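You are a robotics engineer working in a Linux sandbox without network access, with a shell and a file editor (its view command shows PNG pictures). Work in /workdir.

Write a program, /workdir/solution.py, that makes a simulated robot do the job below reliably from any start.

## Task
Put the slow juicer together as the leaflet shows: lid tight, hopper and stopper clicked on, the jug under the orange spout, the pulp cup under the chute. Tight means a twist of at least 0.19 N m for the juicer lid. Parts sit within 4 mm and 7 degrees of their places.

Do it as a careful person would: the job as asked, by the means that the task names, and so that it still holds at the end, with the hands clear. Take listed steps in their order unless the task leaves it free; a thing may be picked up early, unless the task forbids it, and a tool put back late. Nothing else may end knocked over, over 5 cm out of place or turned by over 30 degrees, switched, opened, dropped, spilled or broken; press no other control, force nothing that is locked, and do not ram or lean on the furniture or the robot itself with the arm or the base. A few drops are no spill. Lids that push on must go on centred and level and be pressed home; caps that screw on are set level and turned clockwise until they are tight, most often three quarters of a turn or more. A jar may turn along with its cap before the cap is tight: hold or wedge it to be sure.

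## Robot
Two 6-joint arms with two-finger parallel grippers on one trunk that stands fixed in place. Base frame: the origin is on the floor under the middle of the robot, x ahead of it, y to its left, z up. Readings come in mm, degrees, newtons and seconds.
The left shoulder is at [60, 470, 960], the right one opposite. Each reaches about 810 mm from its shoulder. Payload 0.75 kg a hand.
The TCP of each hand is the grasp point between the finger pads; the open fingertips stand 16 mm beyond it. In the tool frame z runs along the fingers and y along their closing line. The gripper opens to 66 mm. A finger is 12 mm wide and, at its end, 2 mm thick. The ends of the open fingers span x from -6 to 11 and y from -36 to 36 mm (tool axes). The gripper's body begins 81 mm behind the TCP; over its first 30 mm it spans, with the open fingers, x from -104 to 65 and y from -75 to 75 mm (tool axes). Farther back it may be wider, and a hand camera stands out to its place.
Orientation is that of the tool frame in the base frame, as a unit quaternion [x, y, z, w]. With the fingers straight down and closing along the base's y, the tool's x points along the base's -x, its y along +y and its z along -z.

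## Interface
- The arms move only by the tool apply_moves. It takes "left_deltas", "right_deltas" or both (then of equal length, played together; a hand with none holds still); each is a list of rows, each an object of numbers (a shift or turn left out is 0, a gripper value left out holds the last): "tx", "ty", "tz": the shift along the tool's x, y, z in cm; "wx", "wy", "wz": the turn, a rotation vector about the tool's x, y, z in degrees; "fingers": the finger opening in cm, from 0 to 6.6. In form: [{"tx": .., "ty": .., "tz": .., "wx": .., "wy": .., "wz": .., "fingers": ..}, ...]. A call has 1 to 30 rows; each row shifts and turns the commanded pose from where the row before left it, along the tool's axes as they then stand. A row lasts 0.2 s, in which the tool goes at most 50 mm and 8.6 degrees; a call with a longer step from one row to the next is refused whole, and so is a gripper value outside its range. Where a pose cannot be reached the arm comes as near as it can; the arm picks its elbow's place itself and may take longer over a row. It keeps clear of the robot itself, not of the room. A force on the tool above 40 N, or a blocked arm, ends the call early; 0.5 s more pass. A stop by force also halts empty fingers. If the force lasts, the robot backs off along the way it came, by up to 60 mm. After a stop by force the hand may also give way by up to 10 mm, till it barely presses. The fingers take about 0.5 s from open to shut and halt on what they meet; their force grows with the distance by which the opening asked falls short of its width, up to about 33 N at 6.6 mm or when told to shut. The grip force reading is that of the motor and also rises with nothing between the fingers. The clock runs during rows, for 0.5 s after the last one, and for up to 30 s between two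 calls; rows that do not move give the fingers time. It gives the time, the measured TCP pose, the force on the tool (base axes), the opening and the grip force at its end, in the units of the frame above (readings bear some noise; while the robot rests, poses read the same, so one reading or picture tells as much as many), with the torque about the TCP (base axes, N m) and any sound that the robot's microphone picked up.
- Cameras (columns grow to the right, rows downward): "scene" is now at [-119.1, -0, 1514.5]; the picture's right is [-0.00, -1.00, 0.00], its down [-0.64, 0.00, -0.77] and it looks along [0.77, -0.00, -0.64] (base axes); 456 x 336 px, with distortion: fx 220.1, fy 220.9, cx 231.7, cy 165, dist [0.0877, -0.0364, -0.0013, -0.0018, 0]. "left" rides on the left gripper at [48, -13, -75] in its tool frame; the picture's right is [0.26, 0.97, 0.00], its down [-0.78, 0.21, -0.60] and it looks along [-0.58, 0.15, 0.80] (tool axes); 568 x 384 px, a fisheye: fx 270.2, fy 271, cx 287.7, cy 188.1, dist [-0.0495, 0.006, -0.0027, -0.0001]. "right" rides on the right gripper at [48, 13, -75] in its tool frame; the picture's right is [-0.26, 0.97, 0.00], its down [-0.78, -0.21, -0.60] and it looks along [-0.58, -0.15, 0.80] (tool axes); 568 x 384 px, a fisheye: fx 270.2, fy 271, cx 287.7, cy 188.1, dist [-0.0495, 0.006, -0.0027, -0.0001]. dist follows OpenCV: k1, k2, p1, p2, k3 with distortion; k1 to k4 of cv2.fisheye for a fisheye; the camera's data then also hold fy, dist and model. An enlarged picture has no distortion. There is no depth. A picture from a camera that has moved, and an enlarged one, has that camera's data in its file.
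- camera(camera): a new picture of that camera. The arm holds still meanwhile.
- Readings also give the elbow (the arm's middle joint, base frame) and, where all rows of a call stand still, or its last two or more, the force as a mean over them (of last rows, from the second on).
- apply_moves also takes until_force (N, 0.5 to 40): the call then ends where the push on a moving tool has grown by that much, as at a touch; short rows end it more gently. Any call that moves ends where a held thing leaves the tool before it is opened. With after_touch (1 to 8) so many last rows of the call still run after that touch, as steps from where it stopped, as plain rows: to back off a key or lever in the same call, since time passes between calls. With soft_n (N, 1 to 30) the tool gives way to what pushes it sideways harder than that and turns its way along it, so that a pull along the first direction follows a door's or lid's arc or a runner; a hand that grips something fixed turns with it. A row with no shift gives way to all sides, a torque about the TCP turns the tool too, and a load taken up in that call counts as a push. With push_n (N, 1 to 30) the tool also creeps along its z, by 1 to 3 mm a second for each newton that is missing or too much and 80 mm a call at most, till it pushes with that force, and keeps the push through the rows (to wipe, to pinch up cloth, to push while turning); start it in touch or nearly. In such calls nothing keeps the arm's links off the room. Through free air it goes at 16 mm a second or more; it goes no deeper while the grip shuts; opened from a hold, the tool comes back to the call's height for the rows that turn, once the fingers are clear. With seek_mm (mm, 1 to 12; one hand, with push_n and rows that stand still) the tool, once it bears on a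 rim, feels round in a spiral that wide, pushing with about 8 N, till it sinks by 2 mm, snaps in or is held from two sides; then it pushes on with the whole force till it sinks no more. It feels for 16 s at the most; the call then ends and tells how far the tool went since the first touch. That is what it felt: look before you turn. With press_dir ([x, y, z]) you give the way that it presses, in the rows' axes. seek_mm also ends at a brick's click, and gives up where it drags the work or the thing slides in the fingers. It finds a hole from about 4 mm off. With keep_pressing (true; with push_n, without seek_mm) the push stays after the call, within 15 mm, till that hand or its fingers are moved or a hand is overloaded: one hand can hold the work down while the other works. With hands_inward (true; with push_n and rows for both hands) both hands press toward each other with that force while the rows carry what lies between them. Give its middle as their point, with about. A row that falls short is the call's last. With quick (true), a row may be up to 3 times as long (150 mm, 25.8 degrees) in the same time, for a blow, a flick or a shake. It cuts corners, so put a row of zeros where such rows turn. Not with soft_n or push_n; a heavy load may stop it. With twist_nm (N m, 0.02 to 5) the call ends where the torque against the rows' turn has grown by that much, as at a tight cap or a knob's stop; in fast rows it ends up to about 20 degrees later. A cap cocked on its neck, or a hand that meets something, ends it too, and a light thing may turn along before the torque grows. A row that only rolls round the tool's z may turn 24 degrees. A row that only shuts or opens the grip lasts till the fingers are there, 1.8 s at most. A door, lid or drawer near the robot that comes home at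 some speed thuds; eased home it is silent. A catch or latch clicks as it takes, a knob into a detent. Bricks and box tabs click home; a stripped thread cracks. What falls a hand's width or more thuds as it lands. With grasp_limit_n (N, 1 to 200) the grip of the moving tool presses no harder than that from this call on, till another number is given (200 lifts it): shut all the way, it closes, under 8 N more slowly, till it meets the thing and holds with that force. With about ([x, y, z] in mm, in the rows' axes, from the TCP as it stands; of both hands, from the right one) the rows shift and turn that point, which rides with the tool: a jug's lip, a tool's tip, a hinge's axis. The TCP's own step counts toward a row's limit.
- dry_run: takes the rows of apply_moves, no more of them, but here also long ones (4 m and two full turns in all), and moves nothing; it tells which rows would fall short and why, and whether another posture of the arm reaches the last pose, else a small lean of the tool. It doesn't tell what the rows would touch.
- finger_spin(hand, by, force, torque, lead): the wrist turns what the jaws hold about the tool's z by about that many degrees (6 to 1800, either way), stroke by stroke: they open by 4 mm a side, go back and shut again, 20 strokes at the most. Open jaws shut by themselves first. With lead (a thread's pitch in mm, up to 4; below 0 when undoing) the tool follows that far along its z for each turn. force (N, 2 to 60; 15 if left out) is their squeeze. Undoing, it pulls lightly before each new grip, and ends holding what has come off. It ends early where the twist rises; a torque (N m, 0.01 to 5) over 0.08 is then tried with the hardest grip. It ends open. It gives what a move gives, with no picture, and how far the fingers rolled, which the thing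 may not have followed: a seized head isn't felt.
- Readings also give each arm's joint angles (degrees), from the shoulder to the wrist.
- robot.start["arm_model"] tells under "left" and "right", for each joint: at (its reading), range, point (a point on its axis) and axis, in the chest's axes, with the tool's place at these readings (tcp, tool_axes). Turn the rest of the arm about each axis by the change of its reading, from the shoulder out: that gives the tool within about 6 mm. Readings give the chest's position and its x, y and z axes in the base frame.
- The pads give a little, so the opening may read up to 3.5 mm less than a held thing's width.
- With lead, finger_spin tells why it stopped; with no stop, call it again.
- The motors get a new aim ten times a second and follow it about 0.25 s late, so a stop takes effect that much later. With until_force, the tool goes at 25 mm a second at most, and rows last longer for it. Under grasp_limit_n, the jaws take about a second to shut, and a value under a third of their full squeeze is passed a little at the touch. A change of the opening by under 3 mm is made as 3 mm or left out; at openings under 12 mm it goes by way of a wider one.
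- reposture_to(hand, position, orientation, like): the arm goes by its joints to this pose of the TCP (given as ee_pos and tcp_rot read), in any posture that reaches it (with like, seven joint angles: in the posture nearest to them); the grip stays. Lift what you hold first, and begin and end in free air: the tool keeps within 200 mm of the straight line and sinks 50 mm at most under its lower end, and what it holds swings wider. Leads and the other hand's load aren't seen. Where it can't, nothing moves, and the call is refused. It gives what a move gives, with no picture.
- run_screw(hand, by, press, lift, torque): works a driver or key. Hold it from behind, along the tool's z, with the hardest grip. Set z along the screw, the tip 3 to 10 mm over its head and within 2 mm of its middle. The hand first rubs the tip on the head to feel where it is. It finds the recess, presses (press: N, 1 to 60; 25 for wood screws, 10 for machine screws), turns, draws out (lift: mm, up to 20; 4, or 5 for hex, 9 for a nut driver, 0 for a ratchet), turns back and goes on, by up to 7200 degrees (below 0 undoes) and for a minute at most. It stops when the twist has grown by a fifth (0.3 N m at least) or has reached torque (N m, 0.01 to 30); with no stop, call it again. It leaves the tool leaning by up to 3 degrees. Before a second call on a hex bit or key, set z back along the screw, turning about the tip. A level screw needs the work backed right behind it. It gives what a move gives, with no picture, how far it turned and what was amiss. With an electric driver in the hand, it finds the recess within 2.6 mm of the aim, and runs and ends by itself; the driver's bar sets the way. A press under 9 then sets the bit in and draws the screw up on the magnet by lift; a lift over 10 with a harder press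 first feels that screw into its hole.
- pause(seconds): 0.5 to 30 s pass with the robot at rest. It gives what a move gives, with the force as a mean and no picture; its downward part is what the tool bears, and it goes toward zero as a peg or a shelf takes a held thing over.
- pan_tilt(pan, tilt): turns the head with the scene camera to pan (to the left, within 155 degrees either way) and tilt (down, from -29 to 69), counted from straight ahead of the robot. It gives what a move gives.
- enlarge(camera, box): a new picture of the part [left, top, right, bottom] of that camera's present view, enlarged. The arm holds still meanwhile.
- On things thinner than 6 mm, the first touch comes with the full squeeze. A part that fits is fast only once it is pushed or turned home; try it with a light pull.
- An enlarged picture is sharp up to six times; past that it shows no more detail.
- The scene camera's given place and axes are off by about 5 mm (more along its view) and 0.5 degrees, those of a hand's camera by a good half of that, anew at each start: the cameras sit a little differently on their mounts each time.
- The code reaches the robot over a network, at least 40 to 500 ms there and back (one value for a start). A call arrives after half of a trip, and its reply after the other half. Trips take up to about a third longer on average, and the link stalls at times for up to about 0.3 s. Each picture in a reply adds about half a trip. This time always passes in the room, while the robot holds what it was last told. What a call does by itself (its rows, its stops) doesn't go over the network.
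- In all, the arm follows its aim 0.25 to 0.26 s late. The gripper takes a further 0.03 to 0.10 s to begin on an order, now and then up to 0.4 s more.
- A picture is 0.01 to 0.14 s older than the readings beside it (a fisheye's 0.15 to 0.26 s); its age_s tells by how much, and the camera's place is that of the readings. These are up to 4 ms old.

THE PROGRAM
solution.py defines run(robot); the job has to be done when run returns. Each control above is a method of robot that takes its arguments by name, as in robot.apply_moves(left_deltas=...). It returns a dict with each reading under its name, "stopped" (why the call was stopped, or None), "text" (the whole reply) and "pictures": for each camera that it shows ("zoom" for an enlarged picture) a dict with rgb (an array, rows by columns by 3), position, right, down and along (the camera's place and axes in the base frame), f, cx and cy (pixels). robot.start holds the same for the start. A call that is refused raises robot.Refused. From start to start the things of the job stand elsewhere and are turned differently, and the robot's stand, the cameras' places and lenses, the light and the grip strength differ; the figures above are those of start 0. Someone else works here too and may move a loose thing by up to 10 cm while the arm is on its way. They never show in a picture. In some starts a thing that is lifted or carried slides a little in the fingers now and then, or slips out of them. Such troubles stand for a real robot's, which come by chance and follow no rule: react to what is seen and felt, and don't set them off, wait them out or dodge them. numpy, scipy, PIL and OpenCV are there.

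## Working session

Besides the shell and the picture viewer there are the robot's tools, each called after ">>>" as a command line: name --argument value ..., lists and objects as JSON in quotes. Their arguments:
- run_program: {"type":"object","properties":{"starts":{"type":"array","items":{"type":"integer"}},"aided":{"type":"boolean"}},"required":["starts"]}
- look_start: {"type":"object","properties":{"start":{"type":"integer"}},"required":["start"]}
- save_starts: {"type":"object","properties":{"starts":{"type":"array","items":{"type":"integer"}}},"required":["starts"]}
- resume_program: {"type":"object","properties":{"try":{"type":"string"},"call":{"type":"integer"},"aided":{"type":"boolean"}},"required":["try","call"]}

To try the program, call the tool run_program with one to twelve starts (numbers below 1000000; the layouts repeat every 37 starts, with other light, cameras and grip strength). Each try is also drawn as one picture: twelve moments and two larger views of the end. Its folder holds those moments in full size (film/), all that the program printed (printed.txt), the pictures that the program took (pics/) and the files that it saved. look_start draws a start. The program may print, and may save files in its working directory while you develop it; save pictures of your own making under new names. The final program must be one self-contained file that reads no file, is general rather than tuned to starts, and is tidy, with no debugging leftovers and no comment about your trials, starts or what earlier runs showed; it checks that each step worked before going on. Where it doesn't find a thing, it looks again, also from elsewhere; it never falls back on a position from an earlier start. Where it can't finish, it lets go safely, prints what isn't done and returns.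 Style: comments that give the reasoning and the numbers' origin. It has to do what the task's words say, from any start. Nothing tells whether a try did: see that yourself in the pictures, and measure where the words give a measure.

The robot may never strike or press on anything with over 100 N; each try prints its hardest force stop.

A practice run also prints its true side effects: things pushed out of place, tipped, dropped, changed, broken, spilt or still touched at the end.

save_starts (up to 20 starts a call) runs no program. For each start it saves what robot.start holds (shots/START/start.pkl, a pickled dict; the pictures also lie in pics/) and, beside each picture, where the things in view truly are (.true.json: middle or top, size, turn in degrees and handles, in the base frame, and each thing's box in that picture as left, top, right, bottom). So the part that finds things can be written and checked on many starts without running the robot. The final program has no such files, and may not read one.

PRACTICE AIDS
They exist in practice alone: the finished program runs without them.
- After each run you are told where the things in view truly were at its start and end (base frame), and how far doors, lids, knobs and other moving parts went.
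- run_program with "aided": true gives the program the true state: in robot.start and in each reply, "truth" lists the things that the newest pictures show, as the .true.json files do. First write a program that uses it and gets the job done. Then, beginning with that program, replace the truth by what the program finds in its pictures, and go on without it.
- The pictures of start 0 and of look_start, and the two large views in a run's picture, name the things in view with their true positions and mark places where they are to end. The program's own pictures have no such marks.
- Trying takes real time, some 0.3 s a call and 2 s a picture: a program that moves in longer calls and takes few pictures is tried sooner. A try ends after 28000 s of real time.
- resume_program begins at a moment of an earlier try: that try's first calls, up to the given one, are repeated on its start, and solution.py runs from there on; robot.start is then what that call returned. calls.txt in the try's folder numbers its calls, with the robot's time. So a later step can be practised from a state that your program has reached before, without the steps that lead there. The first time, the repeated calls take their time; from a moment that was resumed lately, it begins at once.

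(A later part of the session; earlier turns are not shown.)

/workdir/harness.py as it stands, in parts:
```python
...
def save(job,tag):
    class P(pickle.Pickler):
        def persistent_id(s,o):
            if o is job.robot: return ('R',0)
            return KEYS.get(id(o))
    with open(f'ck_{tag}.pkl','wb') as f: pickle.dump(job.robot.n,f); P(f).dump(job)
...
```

>>> run_program --starts '[113,116,121,88,97,102,105,109]' --aided false

```text
start 113: the program ran to its end; ended at 1614 s after 1048 calls; force stops 0; side effects: none; picture: runs/060_start113/film.png
truly, at the start (base frame, mm): juice jug middle [401.0, -458.0, 803.0], turned -47.0 degrees; froth sieve middle [455.0, -255.0, 772.0], turned -171.0 degrees; pulp cup middle [393.0, 314.0, 807.0], turned -33.0 degrees; juicer bowl middle [654.0, -81.0, 796.0], turned -90.0 degrees; wiper cage middle [668.0, 109.0, 788.0], turned -95.0 degrees; juicer strainer middle [646.0, 307.0, 791.0], turned 71.0 degrees; juicer auger middle [526.0, 142.0, 794.0], turned -90.0 degrees; juicer pusher middle [428.0, 142.0, 807.0], turned -90.0 degrees; spout stopper middle [500.0, 342.0, 757.0], turned -4.0 degrees; juicer lid middle [633.0, -282.0, 794.0], turned -90.0 degrees; juicer hopper middle [665.0, -460.0, 782.0], turned 17.0 degrees; juicer motor middle [471.0, -80.0, 838.0], turned -90.0 degrees; long bamboo board middle [556.0, -80.0, 751.0], turned -90.0 degrees
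truly, at the end (base frame, mm): juice jug middle [454.0, -193.0, 803.0], turned -91.0 degrees; froth sieve middle [470.0, -193.0, 844.0], turned -141.0 degrees; pulp cup middle [471.0, 29.0, 807.0], turned -49.0 degrees; juicer bowl middle [471.0, -86.0, 921.0], turned -90.0 degrees; wiper cage middle [471.0, -81.0, 921.0], turned -88.0 degrees; juicer strainer middle [470.0, -79.0, 924.0], turned 92.0 degrees; juicer auger middle [471.0, -79.0, 929.0], turned -30.0 degrees; juicer pusher middle [471.0, -81.0, 1021.0], turned -89.0 degrees; spout stopper middle [472.0, -184.0, 906.0], turned -64.0 degrees; juicer lid middle [471.0, -79.0, 983.0], turned 40.0 degrees; juicer hopper middle [471.0, -79.0, 1031.0], turned 61.0 degrees
Trying again: the sieve is not where it was.
The juicer is put together.

start 116: the program ran to its end; ended at 1704 s after 1008 calls; force stops 0; side effects: none; picture: runs/060_start116/film.png
truly, at the start (base frame, mm): juice jug middle [455.0, -301.0, 803.0], turned 125.0 degrees; froth sieve middle [401.0, -101.0, 772.0], turned -133.0 degrees; pulp cup middle [538.0, 409.0, 807.0], turned 167.0 degrees; juicer bowl middle [654.0, 69.0, 796.0], turned -90.0 degrees; wiper cage middle [654.0, 265.0, 788.0], turned -90.0 degrees; juicer strainer middle [676.0, 445.0, 791.0], turned 35.0 degrees; juicer auger middle [543.0, 305.0, 794.0], turned -178.0 degrees; juicer pusher middle [416.0, 403.0, 807.0], turned -87.0 degrees; spout stopper middle [425.0, 482.0, 759.0], turned -159.0 degrees; juicer lid middle [654.0, -145.0, 794.0], turned -90.0 degrees; juicer hopper middle [602.0, -372.0, 770.0], turned 130.0 degrees; juicer motor middle [471.0, 70.0, 838.0], turned -90.0 degrees; long bamboo board middle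 [556.0, 70.0, 751.0], turned -90.0 degrees
truly, at the end (base frame, mm): juice jug middle [454.0, -42.0, 803.0], turned -91.0 degrees; froth sieve middle [470.0, -42.0, 844.0], turned -135.0 degrees; pulp cup middle [509.0, 187.0, 807.0], turned 93.0 degrees; juicer bowl middle [483.0, 73.0, 921.0], turned -104.0 degrees; wiper cage middle [483.0, 80.0, 921.0], turned -106.0 degrees; juicer strainer middle [485.0, 80.0, 924.0], turned 23.0 degrees; juicer pusher middle [484.0, 80.0, 1021.0], turned -22.0 degrees; spout stopper middle [459.0, -23.0, 906.0], turned -97.0 degrees; juicer lid middle [484.0, 79.0, 983.0], turned 26.0 degrees; juicer hopper middle [484.0, 79.0, 1031.0], turned 96.0 degrees
Trying again: the strainer slipped out of the fingers.
Trying again: the right hand cannot reach.
Not done: jug, sieve.

start 121: the program ran to its end; ended at 1300 s after 888 calls; force stops 0; side effects: none; picture: runs/060_start121/film.png
truly, at the start (base frame, mm): juice jug middle [496.0, -302.0, 803.0], turned -71.0 degrees; froth sieve middle [425.0, -163.0, 772.0], turned -69.0 degrees; pulp cup middle [414.0, 452.0, 807.0], turned 92.0 degrees; juicer bowl middle [654.0, 69.0, 796.0], turned -90.0 degrees; wiper cage middle [654.0, 265.0, 788.0], turned -90.0 degrees; juicer strainer middle [619.0, 489.0, 787.0], turned 86.0 degrees; juicer auger middle [526.0, 292.0, 794.0], turned -90.0 degrees; juicer pusher middle [427.0, 363.0, 807.0], turned -8.0 degrees; spout stopper middle [587.0, 389.0, 771.0], turned -84.0 degrees; juicer lid middle [654.0, -145.0, 794.0], turned -90.0 degrees; juicer hopper middle [674.0, -288.0, 782.0], turned -34.0 degrees; juicer motor middle [471.0, 70.0, 838.0], turned -90.0 degrees; long bamboo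 board middle [556.0, 70.0, 751.0], turned -90.0 degrees
truly, at the end (base frame, mm): juice jug middle [455.0, -43.0, 803.0], turned -90.0 degrees; froth sieve middle [471.0, -43.0, 844.0], turned -54.0 degrees; pulp cup middle [470.0, 180.0, 807.0], turned 60.0 degrees; juicer bowl middle [470.0, 65.0, 921.0], turned -90.0 degrees; wiper cage middle [469.0, 71.0, 921.0], turned -92.0 degrees; juicer strainer middle [469.0, 72.0, 924.0], turned 14.0 degrees; juicer pusher middle [471.0, 71.0, 1021.0], turned -129.0 degrees; spout stopper middle [470.0, -34.0, 906.0], turned -130.0 degrees; juicer lid middle [470.0, 71.0, 983.0], turned 56.0 degrees; juicer hopper middle [470.0, 71.0, 1031.0], turned 41.0 degrees
Trying again: the auger slipped out of the fingers.
The juicer is put together.

start 88: the program ran to its end; ended at 1290 s after 871 calls; force stops 0; side effects: none; picture: runs/060_start88/film.png
truly, at the start (base frame, mm): juice jug middle [351.0, -249.0, 803.0], turned -75.0 degrees; froth sieve middle [396.0, -96.0, 772.0], turned -131.0 degrees; pulp cup middle [364.0, 412.0, 807.0], turned 66.0 degrees; juicer bowl middle [604.0, 69.0, 796.0], turned -90.0 degrees; wiper cage middle [604.0, 265.0, 788.0], turned -90.0 degrees; juicer strainer middle [635.0, 406.0, 791.0], turned 99.0 degrees; juicer auger middle [498.0, 356.0, 794.0], turned 177.0 degrees; juicer pusher middle [391.0, 310.0, 807.0], turned -133.0 degrees; spout stopper middle [471.0, 441.0, 771.0], turned -59.0 degrees; juicer lid middle [578.0, -155.0, 794.0], turned 67.0 degrees; juicer hopper middle [531.0, -360.0, 776.0], turned 14.0 degrees; juicer motor middle [421.0, 70.0, 838.0], turned -90.0 degrees; long bamboo board middle [506.0, 70.0, 751.0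], turned -90.0 degrees
truly, at the end (base frame, mm): juice jug middle [405.0, -43.0, 803.0], turned -90.0 degrees; froth sieve middle [420.0, -42.0, 844.0], turned -132.0 degrees; pulp cup middle [421.0, 179.0, 807.0], turned 33.0 degrees; juicer bowl middle [421.0, 65.0, 921.0], turned -90.0 degrees; wiper cage middle [421.0, 73.0, 921.0], turned -90.0 degrees; juicer strainer middle [422.0, 72.0, 924.0], turned 69.0 degrees; juicer pusher middle [422.0, 72.0, 1021.0], turned -178.0 degrees; spout stopper middle [421.0, -34.0, 906.0], turned 43.0 degrees; juicer lid middle [421.0, 71.0, 983.0], turned 167.0 degrees; juicer hopper middle [421.0, 71.0, 1031.0], turned 156.0 degrees
Trying again: the cage is not where it was.
The juicer is put together.

start 97: the program ran to its end; ended at 1494 s after 870 calls; force stops 0; side effects: none; picture: runs/060_start97/film.png
truly, at the start (base frame, mm): juice jug middle [348.0, -311.0, 803.0], turned 0.0 degrees; froth sieve middle [355.0, -181.0, 772.0], turned 5.0 degrees; pulp cup middle [307.0, 396.0, 807.0], turned 65.0 degrees; juicer bowl middle [554.0, 19.0, 796.0], turned -90.0 degrees; wiper cage middle [554.0, 215.0, 788.0], turned -90.0 degrees; juicer strainer middle [644.0, 361.0, 787.0], turned 124.0 degrees; juicer auger middle [426.0, 242.0, 794.0], turned -90.0 degrees; juicer pusher middle [306.0, 250.0, 807.0], turned 103.0 degrees; spout stopper middle [473.0, 384.0, 771.0], turned 117.0 degrees; juicer lid middle [554.0, -195.0, 794.0], turned -90.0 degrees; juicer hopper middle [502.0, -374.0, 782.0], turned -123.0 degrees; juicer motor middle [371.0, 20.0, 838.0], turned -90.0 degrees; long bamboo board middle [456.0, 20.0, 751.0], turned -90.0 degrees
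truly, at the end (base frame, mm): juice jug middle [354.0, -92.0, 803.0], turned -90.0 degrees; froth sieve middle [370.0, -92.0, 844.0], turned 5.0 degrees; pulp cup middle [370.0, 130.0, 807.0], turned 32.0 degrees; juicer bowl middle [371.0, 14.0, 921.0], turned -90.0 degrees; wiper cage middle [371.0, 20.0, 921.0], turned -92.0 degrees; juicer strainer middle [371.0, 19.0, 924.0], turned 78.0 degrees; juicer pusher middle [371.0, 20.0, 1021.0], turned 178.0 degrees; spout stopper middle [370.0, -85.0, 906.0], turned -129.0 degrees; juicer lid middle [371.0, 20.0, 983.0], turned 54.0 degrees; juicer hopper middle [371.0, 20.0, 1031.0], turned -4.0 degrees
The juicer is put together.

start 102: the program ran to its end; ended at 1465 s after 901 calls; force stops 0; side effects: none; picture: runs/060_start102/film.png
truly, at the start (base frame, mm): juice jug middle [344.0, -303.0, 803.0], turned -46.0 degrees; froth sieve middle [475.0, -168.0, 772.0], turned 179.0 degrees; pulp cup middle [382.0, 497.0, 802.0], turned -148.0 degrees; juicer bowl middle [604.0, 69.0, 796.0], turned -90.0 degrees; wiper cage middle [574.0, 261.0, 788.0], turned 9.0 degrees; juicer strainer middle [630.0, 461.0, 791.0], turned -58.0 degrees; juicer auger middle [452.0, 311.0, 794.0], turned 5.0 degrees; juicer pusher middle [342.0, 367.0, 807.0], turned -33.0 degrees; spout stopper middle [459.0, 384.0, 771.0], turned 33.0 degrees; juicer lid middle [604.0, -145.0, 794.0], turned -90.0 degrees; juicer hopper middle [603.0, -290.0, 782.0], turned -25.0 degrees; juicer motor middle [421.0, 70.0, 838.0], turned -90.0 degrees; long bamboo board middle [506.0, 70.0, 751.0], turned -90.0 degrees
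truly, at the end (base frame, mm): juice jug middle [405.0, -43.0, 803.0], turned -90.0 degrees; froth sieve middle [421.0, -43.0, 844.0], turned -165.0 degrees; pulp cup middle [421.0, 181.0, 807.0], turned 151.0 degrees; juicer bowl middle [421.0, 64.0, 921.0], turned -89.0 degrees; wiper cage middle [421.0, 71.0, 921.0], turned -92.0 degrees; juicer strainer middle [421.0, 72.0, 924.0], turned -105.0 degrees; juicer pusher middle [421.0, 69.0, 1021.0], turned -89.0 degrees; spout stopper middle [422.0, -34.0, 906.0], turned 125.0 degrees; juicer lid middle [421.0, 71.0, 983.0], turned -93.0 degrees; juicer hopper middle [421.0, 71.0, 1031.0], turned -56.0 degrees
Trying again: the pusher is not where it was.
The juicer is put together.

start 105: the program ran to its end; ended at 1536 s after 952 calls; force stops 0; side effects: none; picture: runs/060_start105/film.png
truly, at the start (base frame, mm): juice jug middle [348.0, -311.0, 803.0], turned 0.0 degrees; froth sieve middle [340.0, -178.0, 772.0], turned 23.0 degrees; pulp cup middle [316.0, 345.0, 807.0], turned 119.0 degrees; juicer bowl middle [554.0, 19.0, 796.0], turned -90.0 degrees; wiper cage middle [554.0, 215.0, 788.0], turned -90.0 degrees; juicer strainer middle [517.0, 369.0, 791.0], turned 81.0 degrees; juicer auger middle [426.0, 242.0, 794.0], turned -90.0 degrees; juicer pusher middle [328.0, 242.0, 807.0], turned -90.0 degrees; spout stopper middle [428.0, 411.0, 771.0], turned -178.0 degrees; juicer lid middle [554.0, -195.0, 794.0], turned -90.0 degrees; juicer hopper middle [463.0, -342.0, 782.0], turned -170.0 degrees; juicer motor middle [371.0, 20.0, 838.0], turned -90.0 degrees; long bamboo board middle [456.0, 20.0, 751.0], turned -90.0 degrees
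truly, at the end (base frame, mm): juice jug middle [354.0, -92.0, 803.0], turned -91.0 degrees; froth sieve middle [369.0, -92.0, 844.0], turned 24.0 degrees; pulp cup middle [371.0, 129.0, 807.0], turned 109.0 degrees; juicer bowl middle [371.0, 14.0, 921.0], turned -91.0 degrees; wiper cage middle [372.0, 22.0, 921.0], turned -92.0 degrees; juicer strainer middle [372.0, 20.0, 924.0], turned 51.0 degrees; juicer pusher middle [371.0, 21.0, 1021.0], turned -15.0 degrees; spout stopper middle [370.0, -84.0, 906.0], turned -119.0 degrees; juicer lid middle [371.0, 21.0, 983.0], turned 25.0 degrees; juicer hopper middle [371.0, 21.0, 1031.0], turned 160.0 degrees
The juicer is put together.

start 109: the program ran to its end; ended at 1458 s after 941 calls; force stops 0; side effects: none; picture: runs/060_start109/film.png
truly, at the start (base frame, mm): juice jug middle [416.0, -373.0, 803.0], turned 70.0 degrees; froth sieve middle [399.0, -144.0, 772.0], turned -105.0 degrees; pulp cup middle [320.0, 451.0, 801.0], turned -114.0 degrees; juicer bowl middle [554.0, 19.0, 796.0], turned -90.0 degrees; wiper cage middle [554.0, 215.0, 788.0], turned -90.0 degrees; juicer strainer middle [586.0, 432.0, 789.0], turned -37.0 degrees; juicer auger middle [426.0, 242.0, 794.0], turned -90.0 degrees; juicer pusher middle [450.0, 414.0, 807.0], turned -71.0 degrees; spout stopper middle [599.0, 310.0, 771.0], turned -135.0 degrees; juicer lid middle [554.0, -195.0, 794.0], turned -90.0 degrees; juicer hopper middle [576.0, -355.0, 782.0], turned -63.0 degrees; juicer motor middle [371.0, 20.0, 838.0], turned -90.0 degrees; long bamboo board middle [456.0, 20.0, 751.0], turned -90.0 degrees
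truly, at the end (base frame, mm): juice jug middle [354.0, -92.0, 803.0], turned -90.0 degrees; froth sieve middle [370.0, -92.0, 844.0], turned -89.0 degrees; pulp cup middle [369.0, 129.0, 807.0], turned -174.0 degrees; juicer bowl middle [371.0, 14.0, 921.0], turned -91.0 degrees; wiper cage middle [371.0, 21.0, 921.0], turned -92.0 degrees; juicer strainer middle [371.0, 19.0, 924.0], turned -117.0 degrees; juicer pusher middle [372.0, 20.0, 1021.0], turned -27.0 degrees; spout stopper middle [369.0, -85.0, 906.0], turned 164.0 degrees; juicer lid middle [371.0, 20.0, 983.0], turned 25.0 degrees; juicer hopper middle [371.0, 20.0, 1031.0], turned -3.0 degrees
Trying again: the lid is not where it was.
The juicer is put together.
```

View /workdir/runs/060_start116/film.png

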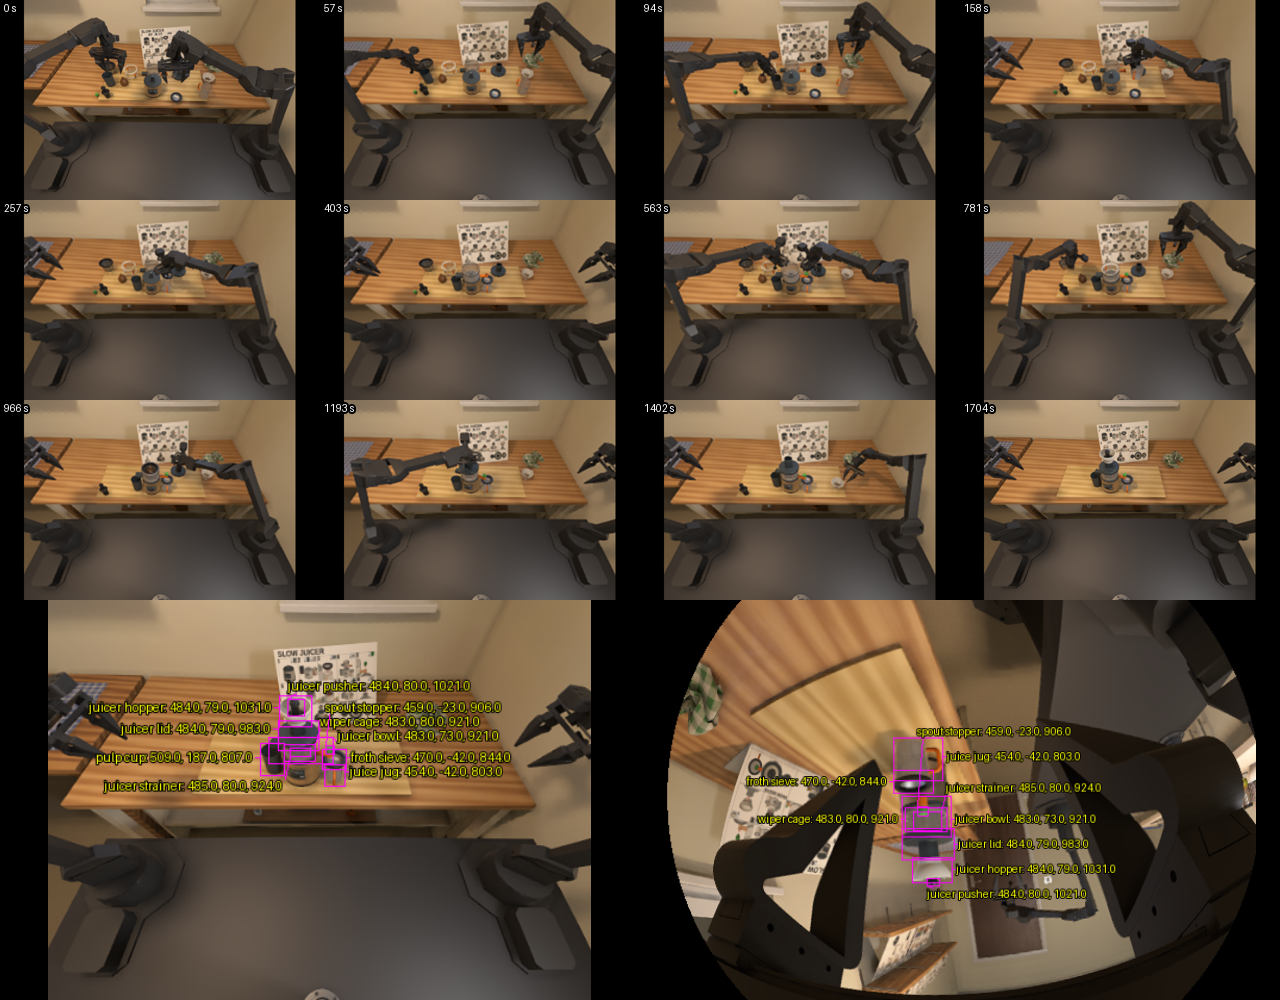

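```bash
cd /workdir && ls runs/060_start116 && cat runs/060_start116/printed.txt && ls src && wc -l src/* && head -5 runs/060_start116/calls.txt && ls runs/060_start116/pics | wc -l
```

```text
calls.txt
film
film.png
pics
printed.txt
solution.py
Trying again: the strainer slipped out of the fingers.
Trying again: the right hand cannot reach.
Not done: jug, sieve.
__pycache__
a_geo.py
b_parts.py
c_arm.py
d_eyes.py
d_find.py
e_plan.py
f_moves.py
g_job.py
z_log.py
      0 src/__pycache__
    430 src/a_geo.py
    115 src/b_parts.py
    341 src/c_arm.py
    199 src/d_eyes.py
    184 src/d_find.py
    241 src/e_plan.py
    308 src/f_moves.py
    443 src/g_job.py
     12 src/z_log.py
   2273 totalwc: src/__pycache__: Is a directory
```

```bash
cd /workdir && cat src/g_job.py
```

```text
from src.f_moves import *
# ----------------------------------------------------------------------------
# The job
# ----------------------------------------------------------------------------

# How the two parts that click are pressed: the opening of the fingers, the point of the tool that bears, and the pitch.
# The shut tips bear on the stopper's cap. The open fingers wedge in the hopper's rim, so that it is pressed evenly.
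PRESSES = {"stopper": (0, np.array([3.6, 0, 16]), 20), "hopper": (66, np.array([11, 0, -4.0]), 35)}
TRIES = 9  # for each step


def nearest(arms, M):
    return min(arms, key=lambda arm: norm(arm.shoulder - M[:3, 3]))


class Job(Hands):
    def __init__(self, robot):
        super().__init__(robot)
        self.fast = set()  # the parts that have clicked or are tight
        self.passed = set()  # the parts that were seen to be in their places
        self.tries, self.placings = dict.fromkeys(PARTS, 0), dict.fromkeys(PARTS, 0)
        self.setbacks = Trouble, robot.Refused, ValueError  # the last from a fit or a plan that has nothing to go on

    def seat(self, name):
        """Where a part belongs; while its base is not yet in place, where it will belong."""
        part = PARTS[name]
        there = part.base == "motor" or self.sits(part.base, 8, 8)
        return (self.things[part.base].pose if there else self.seat(part.base)) @ pose(p=part.seat)

    def sits(self, name, above=0.0, within=2.5):
        """Whether the part is at its place, or up to so many mm above it. The job allows 4 mm and 7 degrees."""
        part, body = PARTS[name], self.things[name]
        if not (body.known and self.things["motor"].known):
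            return False
        off = inv(self.seat(name)) @ body.pose
        # Once the cage has fallen into the bowl it turns freely there, and the fingers cannot get at it again.
        free = not part.period or (part.drop and body.parent not in self.arms)
        turned = 0 if free else abs(wrap(yaw(off), part.period))
        return norm(off[:3, 3] - np.clip(off[2, 3], 0, above) * UP) < within and max(lean(off), turned) < 1.8 * within

    def placed(self, name):
        """A part must first be brought well within the limit; after that it is left alone while it is within it."""
        strict = min((2.8 if PARTS[name].lead else 1.7) + 0.4 * self.placings[name], 3.5)
        return self.sits(name, PARTS[name].proud, min(strict + 1.3 * (name in self.passed), 3.9))

    def done(self, name):
        return name in self.passed and self.placed(name) and (name in self.fast or not PARTS[name].proud)

    def survey(self):
        """A part that was lost over its place and is nowhere on the table may have fallen into it, or lie cocked."""
        lost = dict(self.planner.lost)
        super().survey()
        self.square_motor()
        for name in self.missing():
            if name in lost and name in PARTS and norm((self.seat(name)[:3, 3] - lost[name])[:2]) < 40:
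                self.rest(*self.arms)
                seat, cameras = self.seat(name), [self.eyes.head] + [arm.camera for arm in self.arms]
                guesses = [(shifted(seat, mm * UP), six(3, 4)) for mm in np.arange(0, PARTS[name].lead + 8, 8)]
                guesses += [(shifted(seat, PARTS[name].lead * UP) @ spin(way) @ hinge(1, tilt) @ spin(-way), six(5, 5))
                            for tilt in (12, 24) for way in range(0, 360, 45)]
                Search(self.eyes, [self.eyes.zoom(camera, seat[:3, 3], 260) for camera in cameras]).find(name, guesses)

    def square_motor(self):
        """Only its small key shows how the motor is turned. If it looks square to the board, that shows it better."""
        motor, board = self.things["motor"], self.things["board"]
        if motor.known and abs(askew := yaw(inv(board.pose) @ motor.pose)) < 4:
            self.belief.tell((motor.motion() - board.motion())[5:], [-askew], [0.1])

    def idle(self, arm):
        return self.arms[arm is self.arms[0]]

    def arms_for(self, name):
        """The arms that may put a part in its place. The stopper needs the left one to hold the bowl."""
        return self.arms[1:] if name == "stopper" else self.arms

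    def way_to_seat(self, name, start=None, bound=60):
        """The best way to bring a part to its place from where it is, or from another pose."""
        start = self.things[name].pose if start is None else start
        wish = (lambda holds: trespass(holds, -1, 70)) if name == "stopper" else None  # room for the left hand
        return self.planner.best(self.arms_for(name), name, start, self.seat(name), True, wish, bound=bound)

    def spots(self, name, arms, lying=False):
        return self.planner.spots(name, arms, [(SHAPES[other], self.seat(other)) for other in ("cup", "jug")], lying)

    def stand_plan(self, name, bound):
        """The best transfer, and its goal, that stands a part at a free spot from where it can go to its place."""
        start, best = self.things[name].pose, None
        for spot in self.spots(name, [nearest(self.arms, start), nearest(self.arms_for(name), self.seat(name))])[:50]:
            for turn in (0, 45, -45, 90, -90, 180) if PARTS[name].period else (0,):
                goal = spot @ spin(turn + yaw(start))
                second = self.way_to_seat(name, goal, bound)
                rest = second.cost if second else 40  # if the seat is still out of reach, a further move may help
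                first = rest < bound and self.planner.best(self.arms, name, start, goal, False, bound=bound - rest)
                if first:
                    best, bound = (first, goal), first.cost + rest - 0.5
            if bound < 4:
                break
        return best

    def lay_plan(self, name, bound):
        """The same for a part that cannot be stood up from how it lies: it is first laid on its side so that it can.

        Near the ground the hand can pitch through 90 degrees at the most. So a part that stands on its head is only
        tipped well past its balance, and topples the rest of the way.
        """
        body, board, best = self.things[name], self.things["board"], None
        tilt, on_head = min(lying_tilts(body.shape), key=lambda tilt: abs(tilt - 90)), lean(body.pose) > 150
        spots = self.spots(name, [nearest(self.arms, body.pose)], lying=True)
        for spot, way in itertools.product(spots[:20:2], range(0, 360, 45)):
            goal, laid = (rested(board, body.shape, spin(way) @ hinge(1, tilt + more), spot[None, :3, 3])[0]
                          for more in (20 * on_head, 0))
            second = self.planner.best(self.arms, name, laid, spot, False, bound=bound)
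            rest = second.cost if second else 35 if on_head else np.inf
            first = rest < bound and self.planner.best(self.arms, name, body.pose, goal, False, bound=bound - rest)
            if first:
                best, bound = (first, goal), first.cost + rest - 0.5
        return best

    def shift(self, name, bound=70):
        """Moves a part to a better spot. Tells whether there was one that costs less than `bound`."""
        plan = self.stand_plan(name, bound) or (lean(self.things[name].pose) > 30 and self.lay_plan(name, bound))
        if plan:
            way, goal = plan
            self.pick(way.arm, name, way.grasp)
            self.set_down(way.arm, goal @ spin(way.turn))
            self.rest(way.arm)
            if self.missing():
                self.survey()
        return bool(plan)

    def neighbours(self, name, M, within):
        """The loose parts that are so near this one when it is at M, the nearest first."""
        P = apply(M, SHAPES[name].skin(8))
        gaps = {other: body.shape.dist(apply(inv(body.pose), P)).min() for other, body in self.things.items()
                if other in PARTS and other != name and body.known and body.parent is None and not self.placed(other)}
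        return [other for other in sorted(gaps, key=gaps.get) if gaps[other] < within]

    def steady_bowl(self):
        """The bowl only stands on the motor and tips when its spout is pressed, so the left hand holds its far rim."""
        def wish(holds):
            return np.where(apply(holds, PAD[None])[..., 0, 1] > 35, trespass(holds, 1, 0), np.inf)

        arm, bowl = self.arms[0], self.things["bowl"]
        way = self.planner.transfer(arm, "bowl", bowl.pose, bowl.pose, False, wish)
        if way is None:
            raise Trouble("the bowl cannot be held")
        self.take_hold(arm, "bowl", way.grasp)
        self.steadied = bowl
        bowl.shake(SWAY)

    def release_bowl(self, arm):
        bowl, self.steadied = self.things["bowl"], None
        arm.relax()
        bowl.shake(SWAY)
        bowl.settle(pose(p=PARTS["bowl"].seat) @ spin(yaw(bowl.relative)), [0.6, 0.6, 0.5, 0.4, 0.4, 20])
        self.let_go(arm, arm.opening + 2, UP)
        self.look(self.arms[1], apply(bowl.pose, bowl.shape.middle))

    def square_bowl(self):
        """The bowl's play on the motor can leave its spout 6 mm ahead of or behind its place over the jug.

        The fingers then shut lightly on the stopper from where it should be, which swings the bowl back.
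        """
        arm, stopper = self.arms[1], self.things["stopper"]
        for _ in range(3):
            self.rest(*self.arms)
            self.look(arm, stopper.pose[:3, 3], aside=True)
            place = self.things["motor"].pose @ pose(p=np.add(PARTS["bowl"].seat, PARTS["stopper"].seat))
            LOG('   spout off',(inv(place) @ stopper.pose)[:3,3].round(1))
            if abs((inv(place) @ stopper.pose)[0, 3]) < 2.2:
                break
            way = self.planner.transfer(arm, "stopper", place, place, True, lambda holds: 100 * holds[..., 1, 1] ** 2)
            if way is None:
                raise Trouble("the bowl cannot be turned back")
            arm.grip(48, grasp_limit_n=11)
            self.take_hold(arm, "stopper", inv(stopper.pose) @ place @ spin(way.turn) @ way.grasp)
            self.release_bowl(arm)

    def over_seat(self, body, turn, mm):
        """The tool's pose that has a held part so many mm above its place."""
        return self.seat(body.name) @ pose(p=mm * UP) @ spin(turn) @ inv(body.relative)

    def bring(self, arm, name, turn):
        """Carries a held part to just above its place."""
        high, low = (self.over_seat(arm.held, turn, PARTS[name].lead + mm) for mm in (28, 10))
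        aside = self.way_round(name, self.seat(name))
        self.travel(arm, high if aside is None else shifted(high, aside))
        if aside is not None:
            self.move(arm, arm.line(shifted(low, aside), low), 10)

    def insert(self, arm, name, turn):
        """Lowers the part that the hand holds above its place into it, and lets it go."""
        part, body = PARTS[name], self.things[name]

        def at(mm):
            return self.over_seat(body, turn + twist, mm)

        def foot():
            return body.relative[:3, 3]

        body.shake(six(1, 2), PAD)
        self.look(arm, body.pose[:3, 3], aside=True)
        # The auger stays on top of its six-sided shaft, 19 mm high, until its socket is turned to fit; from then
        # on it slides home by itself. Any other part that catches on an edge is twisted to and fro.
        end = part.drop + part.proud
        sweep = [*range(5, 31, 5), 20, 10, *range(0, -31, -5)]
        twists, enough = (sweep, 16) if name == "auger" else ((3, -3, 0), end + 3)
        allowance = np.zeros(3)
        for attempt in range(5):
            if body.support < FAINT or self.neighbours(name, self.seat(name), 8):
                raise Trouble(f"the {name} or its place is not as it was")
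            twist = 0
            self.need_room(arm, at(end + 3), part.base)
            self.enter(arm, lambda mm: shifted(at(mm), allowance), foot, part.lead)
            if part.lead:
                height = self.lower(arm, at, foot(), end)
                for twist in twists if enough < height < 30 else ():
                    height = self.lower(arm, at, foot(), end, 4)
                    if height <= enough:
                        break
                arm.relax()
            body.shake(six(1, 2), PAD)
            self.look(arm, body.pose[:3, 3], aside=True)
            if self.sits(name, enough - 1, 3.5 if part.lead else 1.3 + 0.3 * attempt):
                break
            # It tends to miss the same way each time, most of all where it slides on a rim, so aim to the other side.
            off = (body.pose - self.seat(name))[:3, 3] * [1, 1, 0]
            allowance = -unit(off) * min(0.4 * norm(off), 1.1)
        else:
            raise Trouble(f"the {name} does not go in")
        self.placings[name] += 1
        self.let_go(arm, part.width, UP)
        self.verify(arm, name)

    def verify(self, arm, name):
        """Looks whether a part that was let go is at its place; if so, it is reckoned as one with what carries it."""
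        part, body, base = PARTS[name], self.things[name], self.things[PARTS[name].base]
        rest = pose(p=part.seat + (name not in self.fast) * part.proud * UP)
        body.ride(base if part.lead else None)
        fall = body.local[2, 3] - rest[2, 3] if part.lead else 0
        if part.lead:
            body.local = shifted(body.local, -fall * UP)
            body.shake([1, 1, 2, 2, 2, 1])
            play = {"jug": (1.5, 1.5), "motor": (0.2, 0.1)}.get(part.base, (0.4, 0.7))  # mm and degrees
            base.shake([play[0], play[0], 0.1, 0.1, 0.1, play[1]])
        views = self.look(arm, apply(body.pose, body.shape.middle), aside=True)
        if body.known and (fall > 5 or body.support < 0.5):  # it may have stuck on its way down
            self.eyes.refit(views, body, [1.5, 1.5, 3 + abs(fall) / 2, 4, 4, 4])
        if not self.placed(name) or body.support < FAINT:
            if body.known:
                body.ride(None)
            raise Trouble(f"the {name} does not sit right")
        self.passed.add(name)
        if part.lead:
            body.settle(rest @ spin(yaw(body.relative)), [0.6, 0.6, 0.5, 0.4, 0.4, 20])

    def click(self, arm, name):
        """Presses a part that sits loosely, ever harder, until it is heard to snap home. That takes about 20 N."""
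        body, (opening, point, pitch) = self.things[name], PRESSES[name]

        def at(mm):
            top = apply(body.pose, body.shape.box[1] * UP) + mm * UP
            heading = np.degrees(np.arctan2(*(top - arm.shoulder)[1::-1]))
            return pose(p=top) @ spin(heading) @ hinge(1, 180 - pitch) @ pose(p=-point)

        while pitch < 60 and not arm.reading_for(at(45), 5)[1]:
            pitch += 5
        arm.grip(opening)
        self.travel(arm, at(45))
        for _ in range(3):  # pressed askew, it only cocks; let go, it stands straight again
            self.look(arm, body.pose[:3, 3], aside=True)
            if body.support < 0.35 or not self.sits(name, PARTS[name].proud, 4):
                break
            self.enter(arm, at, lambda: point, 1)
            for force in range(3, 34, 5):
                # The finger follows what gives under it, but not so far that it may have slid off.
                aim = arm.pressing(at(-min(arm.miss(at(0), point)[2], 10)), point, -force * UP)
                cut = arm.snapped or arm.run([aim], 5, touching=True)
                if cut or arm.snapped or norm(arm.miss(at(0), point)[:3] / (6, 6, 14)) > 1:
                    break
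            if arm.snapped:
                self.fast.add(name)
            self.draw_back(arm, UP)
            if arm.snapped:
                break
        self.verify(arm, name)
        if name not in self.fast:
            raise Trouble(f"the {name} did not click")

    def tighten(self):
        """Turns the lid clockwise, stroke by stroke, until it is down and has stopped the hand twice running."""
        lid = self.things["lid"]
        self.rest(*self.arms)
        (_, hold, swing), arm = min(((self.planner.stroke(arm), arm) for arm in self.arms), key=lambda o: o[0][0])
        if hold is None:
            raise Trouble("the lid cannot be turned")
        heading, turned, squeeze, cut, tight = yaw(lid.pose), 0, 14, None, False

        def at(angle, mm=0.0):
            return pose(p=lid.pose[:3, 3] + mm * UP) @ spin(heading - angle) @ hold

        self.travel(arm, at(0, 40))
        self.look(arm, lid.pose[:3, 3], aside=True)
        self.move(arm, arm.line(at(0)), 12)
        while not tight and turned < 600:
            self.look(arm, lid.pose[:3, 3], aside=True)
            self.move(arm, [arm.steer(at(0), PAD, 0.8)], 8)
            arm.grip(0, 6, grasp_limit_n=squeeze)
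            seated, stopped = self.sits("lid", within=1.5), bool(cut)
            cut = arm.run(arm.line(*[at(a, -a / 45) for a in np.arange(15, swing + 1, 15)], step=22), 25,
                          touching=True, twist_nm=0.24)
            angle = wrap(heading - yaw(arm.pose @ inv(hold)))
            turned += angle
            tight = seated and stopped and bool(cut) and angle < 25
            squeeze += 5 * (seated and not cut)
            LOG('   turn',round(turned),cut and cut[:60],arm.miss(at(angle),PAD),arm.reply[arm.side+'_torque'])
            arm.relax()
            arm.grip(66, 3, grasp_limit_n=200)
            lid.local = shifted(lid.relative, -min(angle / 45, max(lid.relative[2, 3] - PARTS["lid"].seat[2], 0)) * UP)
            self.belief.x[lid.slot] = 0
            lid.shake([0.5, 0.5, 1.5, 0.3, 0.3, 0])
            self.things["bowl"].shake([0.4, 0.4, 0.1, 0.2, 0.2, 1.5])
            self.move(arm, arm.line(*[at(a) for a in np.linspace(angle, 0, 7)[1:]], step=25), 30)
        self.draw_back(arm, UP)
        if tight:
            self.fast.add("lid")
        self.verify(arm, "lid")
        if not tight:
            raise Trouble("the lid does not get tight")

    def make_way(self, name):
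        """Clears a part and its place, and shifts it or its neighbours until there is a fair way to bring it there."""
        part = self.things[name]
        riders = [other for other, body in self.things.items() if body.parent is part]
        for other in riders + self.neighbours(name, self.seat(name), 8):
            if not self.shift(other):
                raise Trouble(f"there is no way to move the {other}")
        way = self.way_to_seat(name)
        for _ in range(3):
            if way and (way.cost < 14 or not self.shift(name, way.cost - 4)):
                break
            if not (way or self.shift(name) or any(map(self.shift, self.neighbours(name, part.pose, 70)))):
                break
            way = self.way_to_seat(name)
        if way is None:
            raise Trouble(f"there is no way to bring the {name} to its place")
        return way

    def fit(self, name):
        """Does what is still to do of one step of the leaflet."""
        (left, right), loose = self.arms, not self.placed(name)
        left.snapped = right.snapped = False
        if loose:
            self.fast.discard(name)
            self.passed.discard(name)
            way = self.make_way(name)
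            self.pick(way.arm, name, way.grasp)
            self.bring(way.arm, name, way.turn)
        if name == "stopper":
            self.steady_bowl()
        if loose:
            self.insert(way.arm, name, way.turn)
        elif name not in self.passed:
            self.verify(nearest(self.arms, self.seat(name)), name)
        if name == "stopper":
            self.click(right, name)
            self.release_bowl(left)
        elif name == "hopper":
            arm = nearest(self.arms, self.seat(name))
            self.rest(self.idle(arm))
            self.click(arm, name)
        elif name == "lid":
            self.tighten()
        elif name == "pusher":
            self.square_bowl()

    def put_away(self, arm):
        """Sets down what the hand holds: at a free spot, or else where it came from."""
        body = arm.held
        points, obstacles = hand_points(PARTS[body.name].width + 12), self.planner.obstacles(arm)
        for spot in self.spots(body.name, [arm])[:40]:
            goals = spot @ spin(TURNS)
            (q, fine), above = (arm.reading_for(shifted(goals, mm * UP) @ inv(body.relative), 3) for mm in (0, 40))
            fine &= above[1] & (self.planner.clearance(arm, q, points, obstacles) > 4)
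            cost = np.where(fine, strain(q), np.inf)
            if cost.min() < 8:
                return self.set_down(arm, goals[cost.argmin()])
        self.planner.lost.clear()  # nothing stood there a moment ago
        self.set_down(arm, arm.taken_from)

    def recover(self):
        """Empties both hands without dropping anything, and draws them back."""
        for arm in sorted(self.arms, key=lambda arm: not arm.held):
            try:
                if arm.held:
                    self.lift_clear(arm)
                    self.put_away(arm)
                elif self.steadied and arm is self.arms[0]:
                    self.release_bowl(arm)
                elif np.abs(arm.q - self.home(arm)).max() > 3:
                    arm.relax()
                    self.let_go(arm, arm.opening, UP)
                self.rest(arm)
            except self.setbacks as trouble:
                print(f"While clearing the hands: {trouble}.")

    def next_step(self):
        """The first step that is to be done. One that has had all its tries is passed if its part is nearly right."""
        for name, part in PARTS.items():
            given_up = self.tries[name] >= TRIES and self.sits(name, part.proud, 4 if part.lead else 10)
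            if not (self.done(name) or given_up or part.under in self.passed):
                return name
        return None

    def assemble(self):
        checked, troubles = False, 0
        while troubles < 30:
            try:
                if any(arm.held for arm in self.arms):
                    raise Trouble("a hand is not empty")
                if self.missing() or not (self.next_step() or checked):
                    self.survey()
                    checked = True
                name = self.next_step()
                if name is None or self.tries[name] >= TRIES:
                    break
                self.tries[name] += 1
                if not (self.things[name].known and self.things["motor"].known):
                    raise Trouble(f"the {name if self.things['motor'].known else 'motor'} is not to be found")
                checked = False
                self.fit(name)
                self.rest(*self.arms)
            except self.setbacks as trouble:
                print(f"Trying again: {trouble}.")
                troubles += 1
                self.recover()
        self.recover()
        undone = [name for name in PARTS if not self.done(name)]
        print("Not done: " + ", ".join(undone) + "." if undone else "The juicer is put together.")


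def run(robot):
    Job(robot).assemble()
```

```bash
cd /workdir && ls runs/060_start116/ runs/060_start116/film runs/060_start116/pics | head -40; head -c 1500 runs/060_start116/calls.txt; wc runs/060_start116/calls.txt
```

```text
runs/060_start116/:
calls.txt
film
film.png
pics
printed.txt
solution.py

runs/060_start116/film:
00_0s.png
01_57s.png
02_94s.png
03_158s.png
04_257s.png
05_403s.png
06_563s.png
07_781s.png
08_966s.png
09_1193s.png
10_1402s.png
11_1704s.png

runs/060_start116/pics:
000_left.json
000_left.png
000_right.json
000_right.png
000_scene.json
000_scene.png
008_scene.json
008_scene.png
009_zoom.json
009_zoom.png
010_zoom.json
010_zoom.png
011_zoom.json
011_zoom.png
012_zoom.json
012_zoom.png
013_zoom.json
1 5.1 s apply_moves
2 6.0 s reposture_to
3 11.7 s apply_moves
4 12.6 s reposture_to
5 13.8 s pan_tilt
6 14.0 s camera
7 14.3 s enlarge
8 14.7 s enlarge
9 15.0 s enlarge
10 15.3 s enlarge
11 15.7 s enlarge
12 16.0 s enlarge
13 16.3 s enlarge
14 16.6 s enlarge
15 32.8 s apply_moves
16 38.6 s apply_moves
17 38.8 s camera
18 39.1 s camera
19 43.8 s apply_moves
20 47.3 s apply_moves
21 47.5 s camera
22 47.8 s enlarge
23 51.2 s apply_moves
24 51.4 s camera
25 51.7 s enlarge
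26 55.0 s apply_moves
27 56.9 s apply_moves
28 59.2 s apply_moves
29 59.4 s camera
30 59.7 s enlarge
31 66.7 s apply_moves
32 66.9 s camera
33 67.2 s enlarge
34 67.5 s enlarge
35 71.4 s apply_moves
36 71.6 s camera
37 71.9 s enlarge
38 72.2 s enlarge
39 74.0 s enlarge
40 76.4 s apply_moves
41 78.1 s apply_moves
42 80.0 s apply_moves
43 81.7 s apply_moves
44 83.4 s apply_moves
45 83.6 s camera
46 83.9 s enlarge
47 84.2 s enlarge
48 87.3 s apply_moves
49 89.0 s apply_moves
50 90.7 s apply_moves
51 92.4 s apply_moves
52 94.1 s apply_moves
53 94.3 s camera
54 94.6 s enlarge
55 94.9 s enlarge
56 98.5 s apply_moves
57 98.7 s camera
58 99.0 s enlarge
59 99.3 s enlarge
60 102.4 s apply_moves
61 104.7 s apply_moves
62 104.9 s camera
63 105.2 s enlarge
64 105.5 s enlarge
65 112.0 s apply_moves
66 113.7 s apply_moves
67 118.8 s apply_moves
68 120.4 s apply_moves
69 127.1 s apply_moves
70 133.0 s apply_moves
71 133.2 s camera
72 133.5 s enlarge
73 136.9 s apply_moves
74 137.1 s camera
75 137.4 s enlarge
76 142.8 s apply_mov 1008  4032 22510 runs/060_start116/calls.txt
```

```bash
cd /workdir && ls *.py tmp/*.py | head -80; cat src/z_log.py; cat build.py; python3 - <<'E'
from PIL import Image, ImageDraw
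import glob
fs=sorted(glob.glob('runs/060_start116/film/*.png'))
ims=[Image.open(f) for f in fs]
print(ims[0].size)
w,h=ims[0].size
W=Image.new('RGB',(4*400,3*330))
for i,(f,im) in enumerate(zip(fs,ims)):
    c=im.crop((int(w*.33),int(h*.2),int(w*.63),int(h*.54))).resize((400,330),Image.LANCZOS)
    ImageDraw.Draw(c).text((3,3),f.split('/')[-1],fill='yellow')
    W.paste(c,((i%4)*400,(i//4)*330))
W.save('tmp/m116a.png')
E
```

```text
ba.py
ba2.py
build.py
dbg.py
dev.py
ed.py
exp.py
fake.py
fitarm.py
fitfinger.py
hand_ov.py
harness.py
lint.py
lst.py
models0.py
mont.py
off.py
override.py
ovl.py
see.py
sends.py
show.py
solution.py
t52.py
t53.py
t54.py
t55.py
t56.py
t57.py
t58.py
tmp/a.py
tmp/board.py
tmp/built.py
tmp/dev_solution.py
tmp/dr.py
tmp/dr2.py
tmp/e.py
tmp/e1.py
tmp/e2.py
tmp/e3.py
tmp/e4.py
tmp/find.py
tmp/find2.py
tmp/fitk.py
tmp/fr.py
tmp/grip.py
tmp/hand_ov.py
tmp/lag.py
tmp/mc.py
tmp/pano.py
tmp/pano2.py
tmp/pano3.py
tmp/pano4.py
tmp/pano5.py
tmp/plan.py
tmp/replay.py
tmp/ripple.py
tmp/survey_data.py
tmp/t.py
tmp/t1.py
tmp/t52.py
tmp/tones.py
tmp/tr.py
tmp/tr2.py
tmp/tr3.py
tmp/v041.py
tmp/v049.py
tmp/v052.py
tmp/v055.py
tmp/v057.py
tmp/v058.py
tmp/v059.py
trace_job.py
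import os
STATE={'file':None,'depth':0,'n':lambda:0,'two':bool(os.environ.get('D'))}
def LOG(*a):
    if STATE['file']:
        with open(STATE['file'],'a') as f: print(f"[{STATE['n']():4d}]"+' '*STATE['depth'],*a,file=f)
    else: print(*a)
def LOG2(*a):
    if STATE['two']: LOG(*a)

def LOG3(arm,reply):
    import numpy as np
    arm.reply=reply; arm.force=np.array(reply[arm.side+"_wrist_force"])
"concatenate src into one file"
import re,sys
out=[]
for n in 'a_geo b_parts c_arm d_eyes d_find e_plan f_moves g_job'.split():
    L=[l for l in open(f'/workdir/src/{n}.py').read().split('\n') if not l.startswith('from src') and not re.search(r'\bLOG\d?\(',l)]
    out.append('\n'.join(L).strip('\n'))
s='\n\n\n'.join(out)+'\n'
compile(s,'solution','exec')
open(sys.argv[1] if len(sys.argv)>1 else '/workdir/solution.py','w').write(s)
print(len(s.split('\n')),'lines; long:',[i+1 for i,l in enumerate(s.split('\n')) if len(l)>120])
(640, 400)
```

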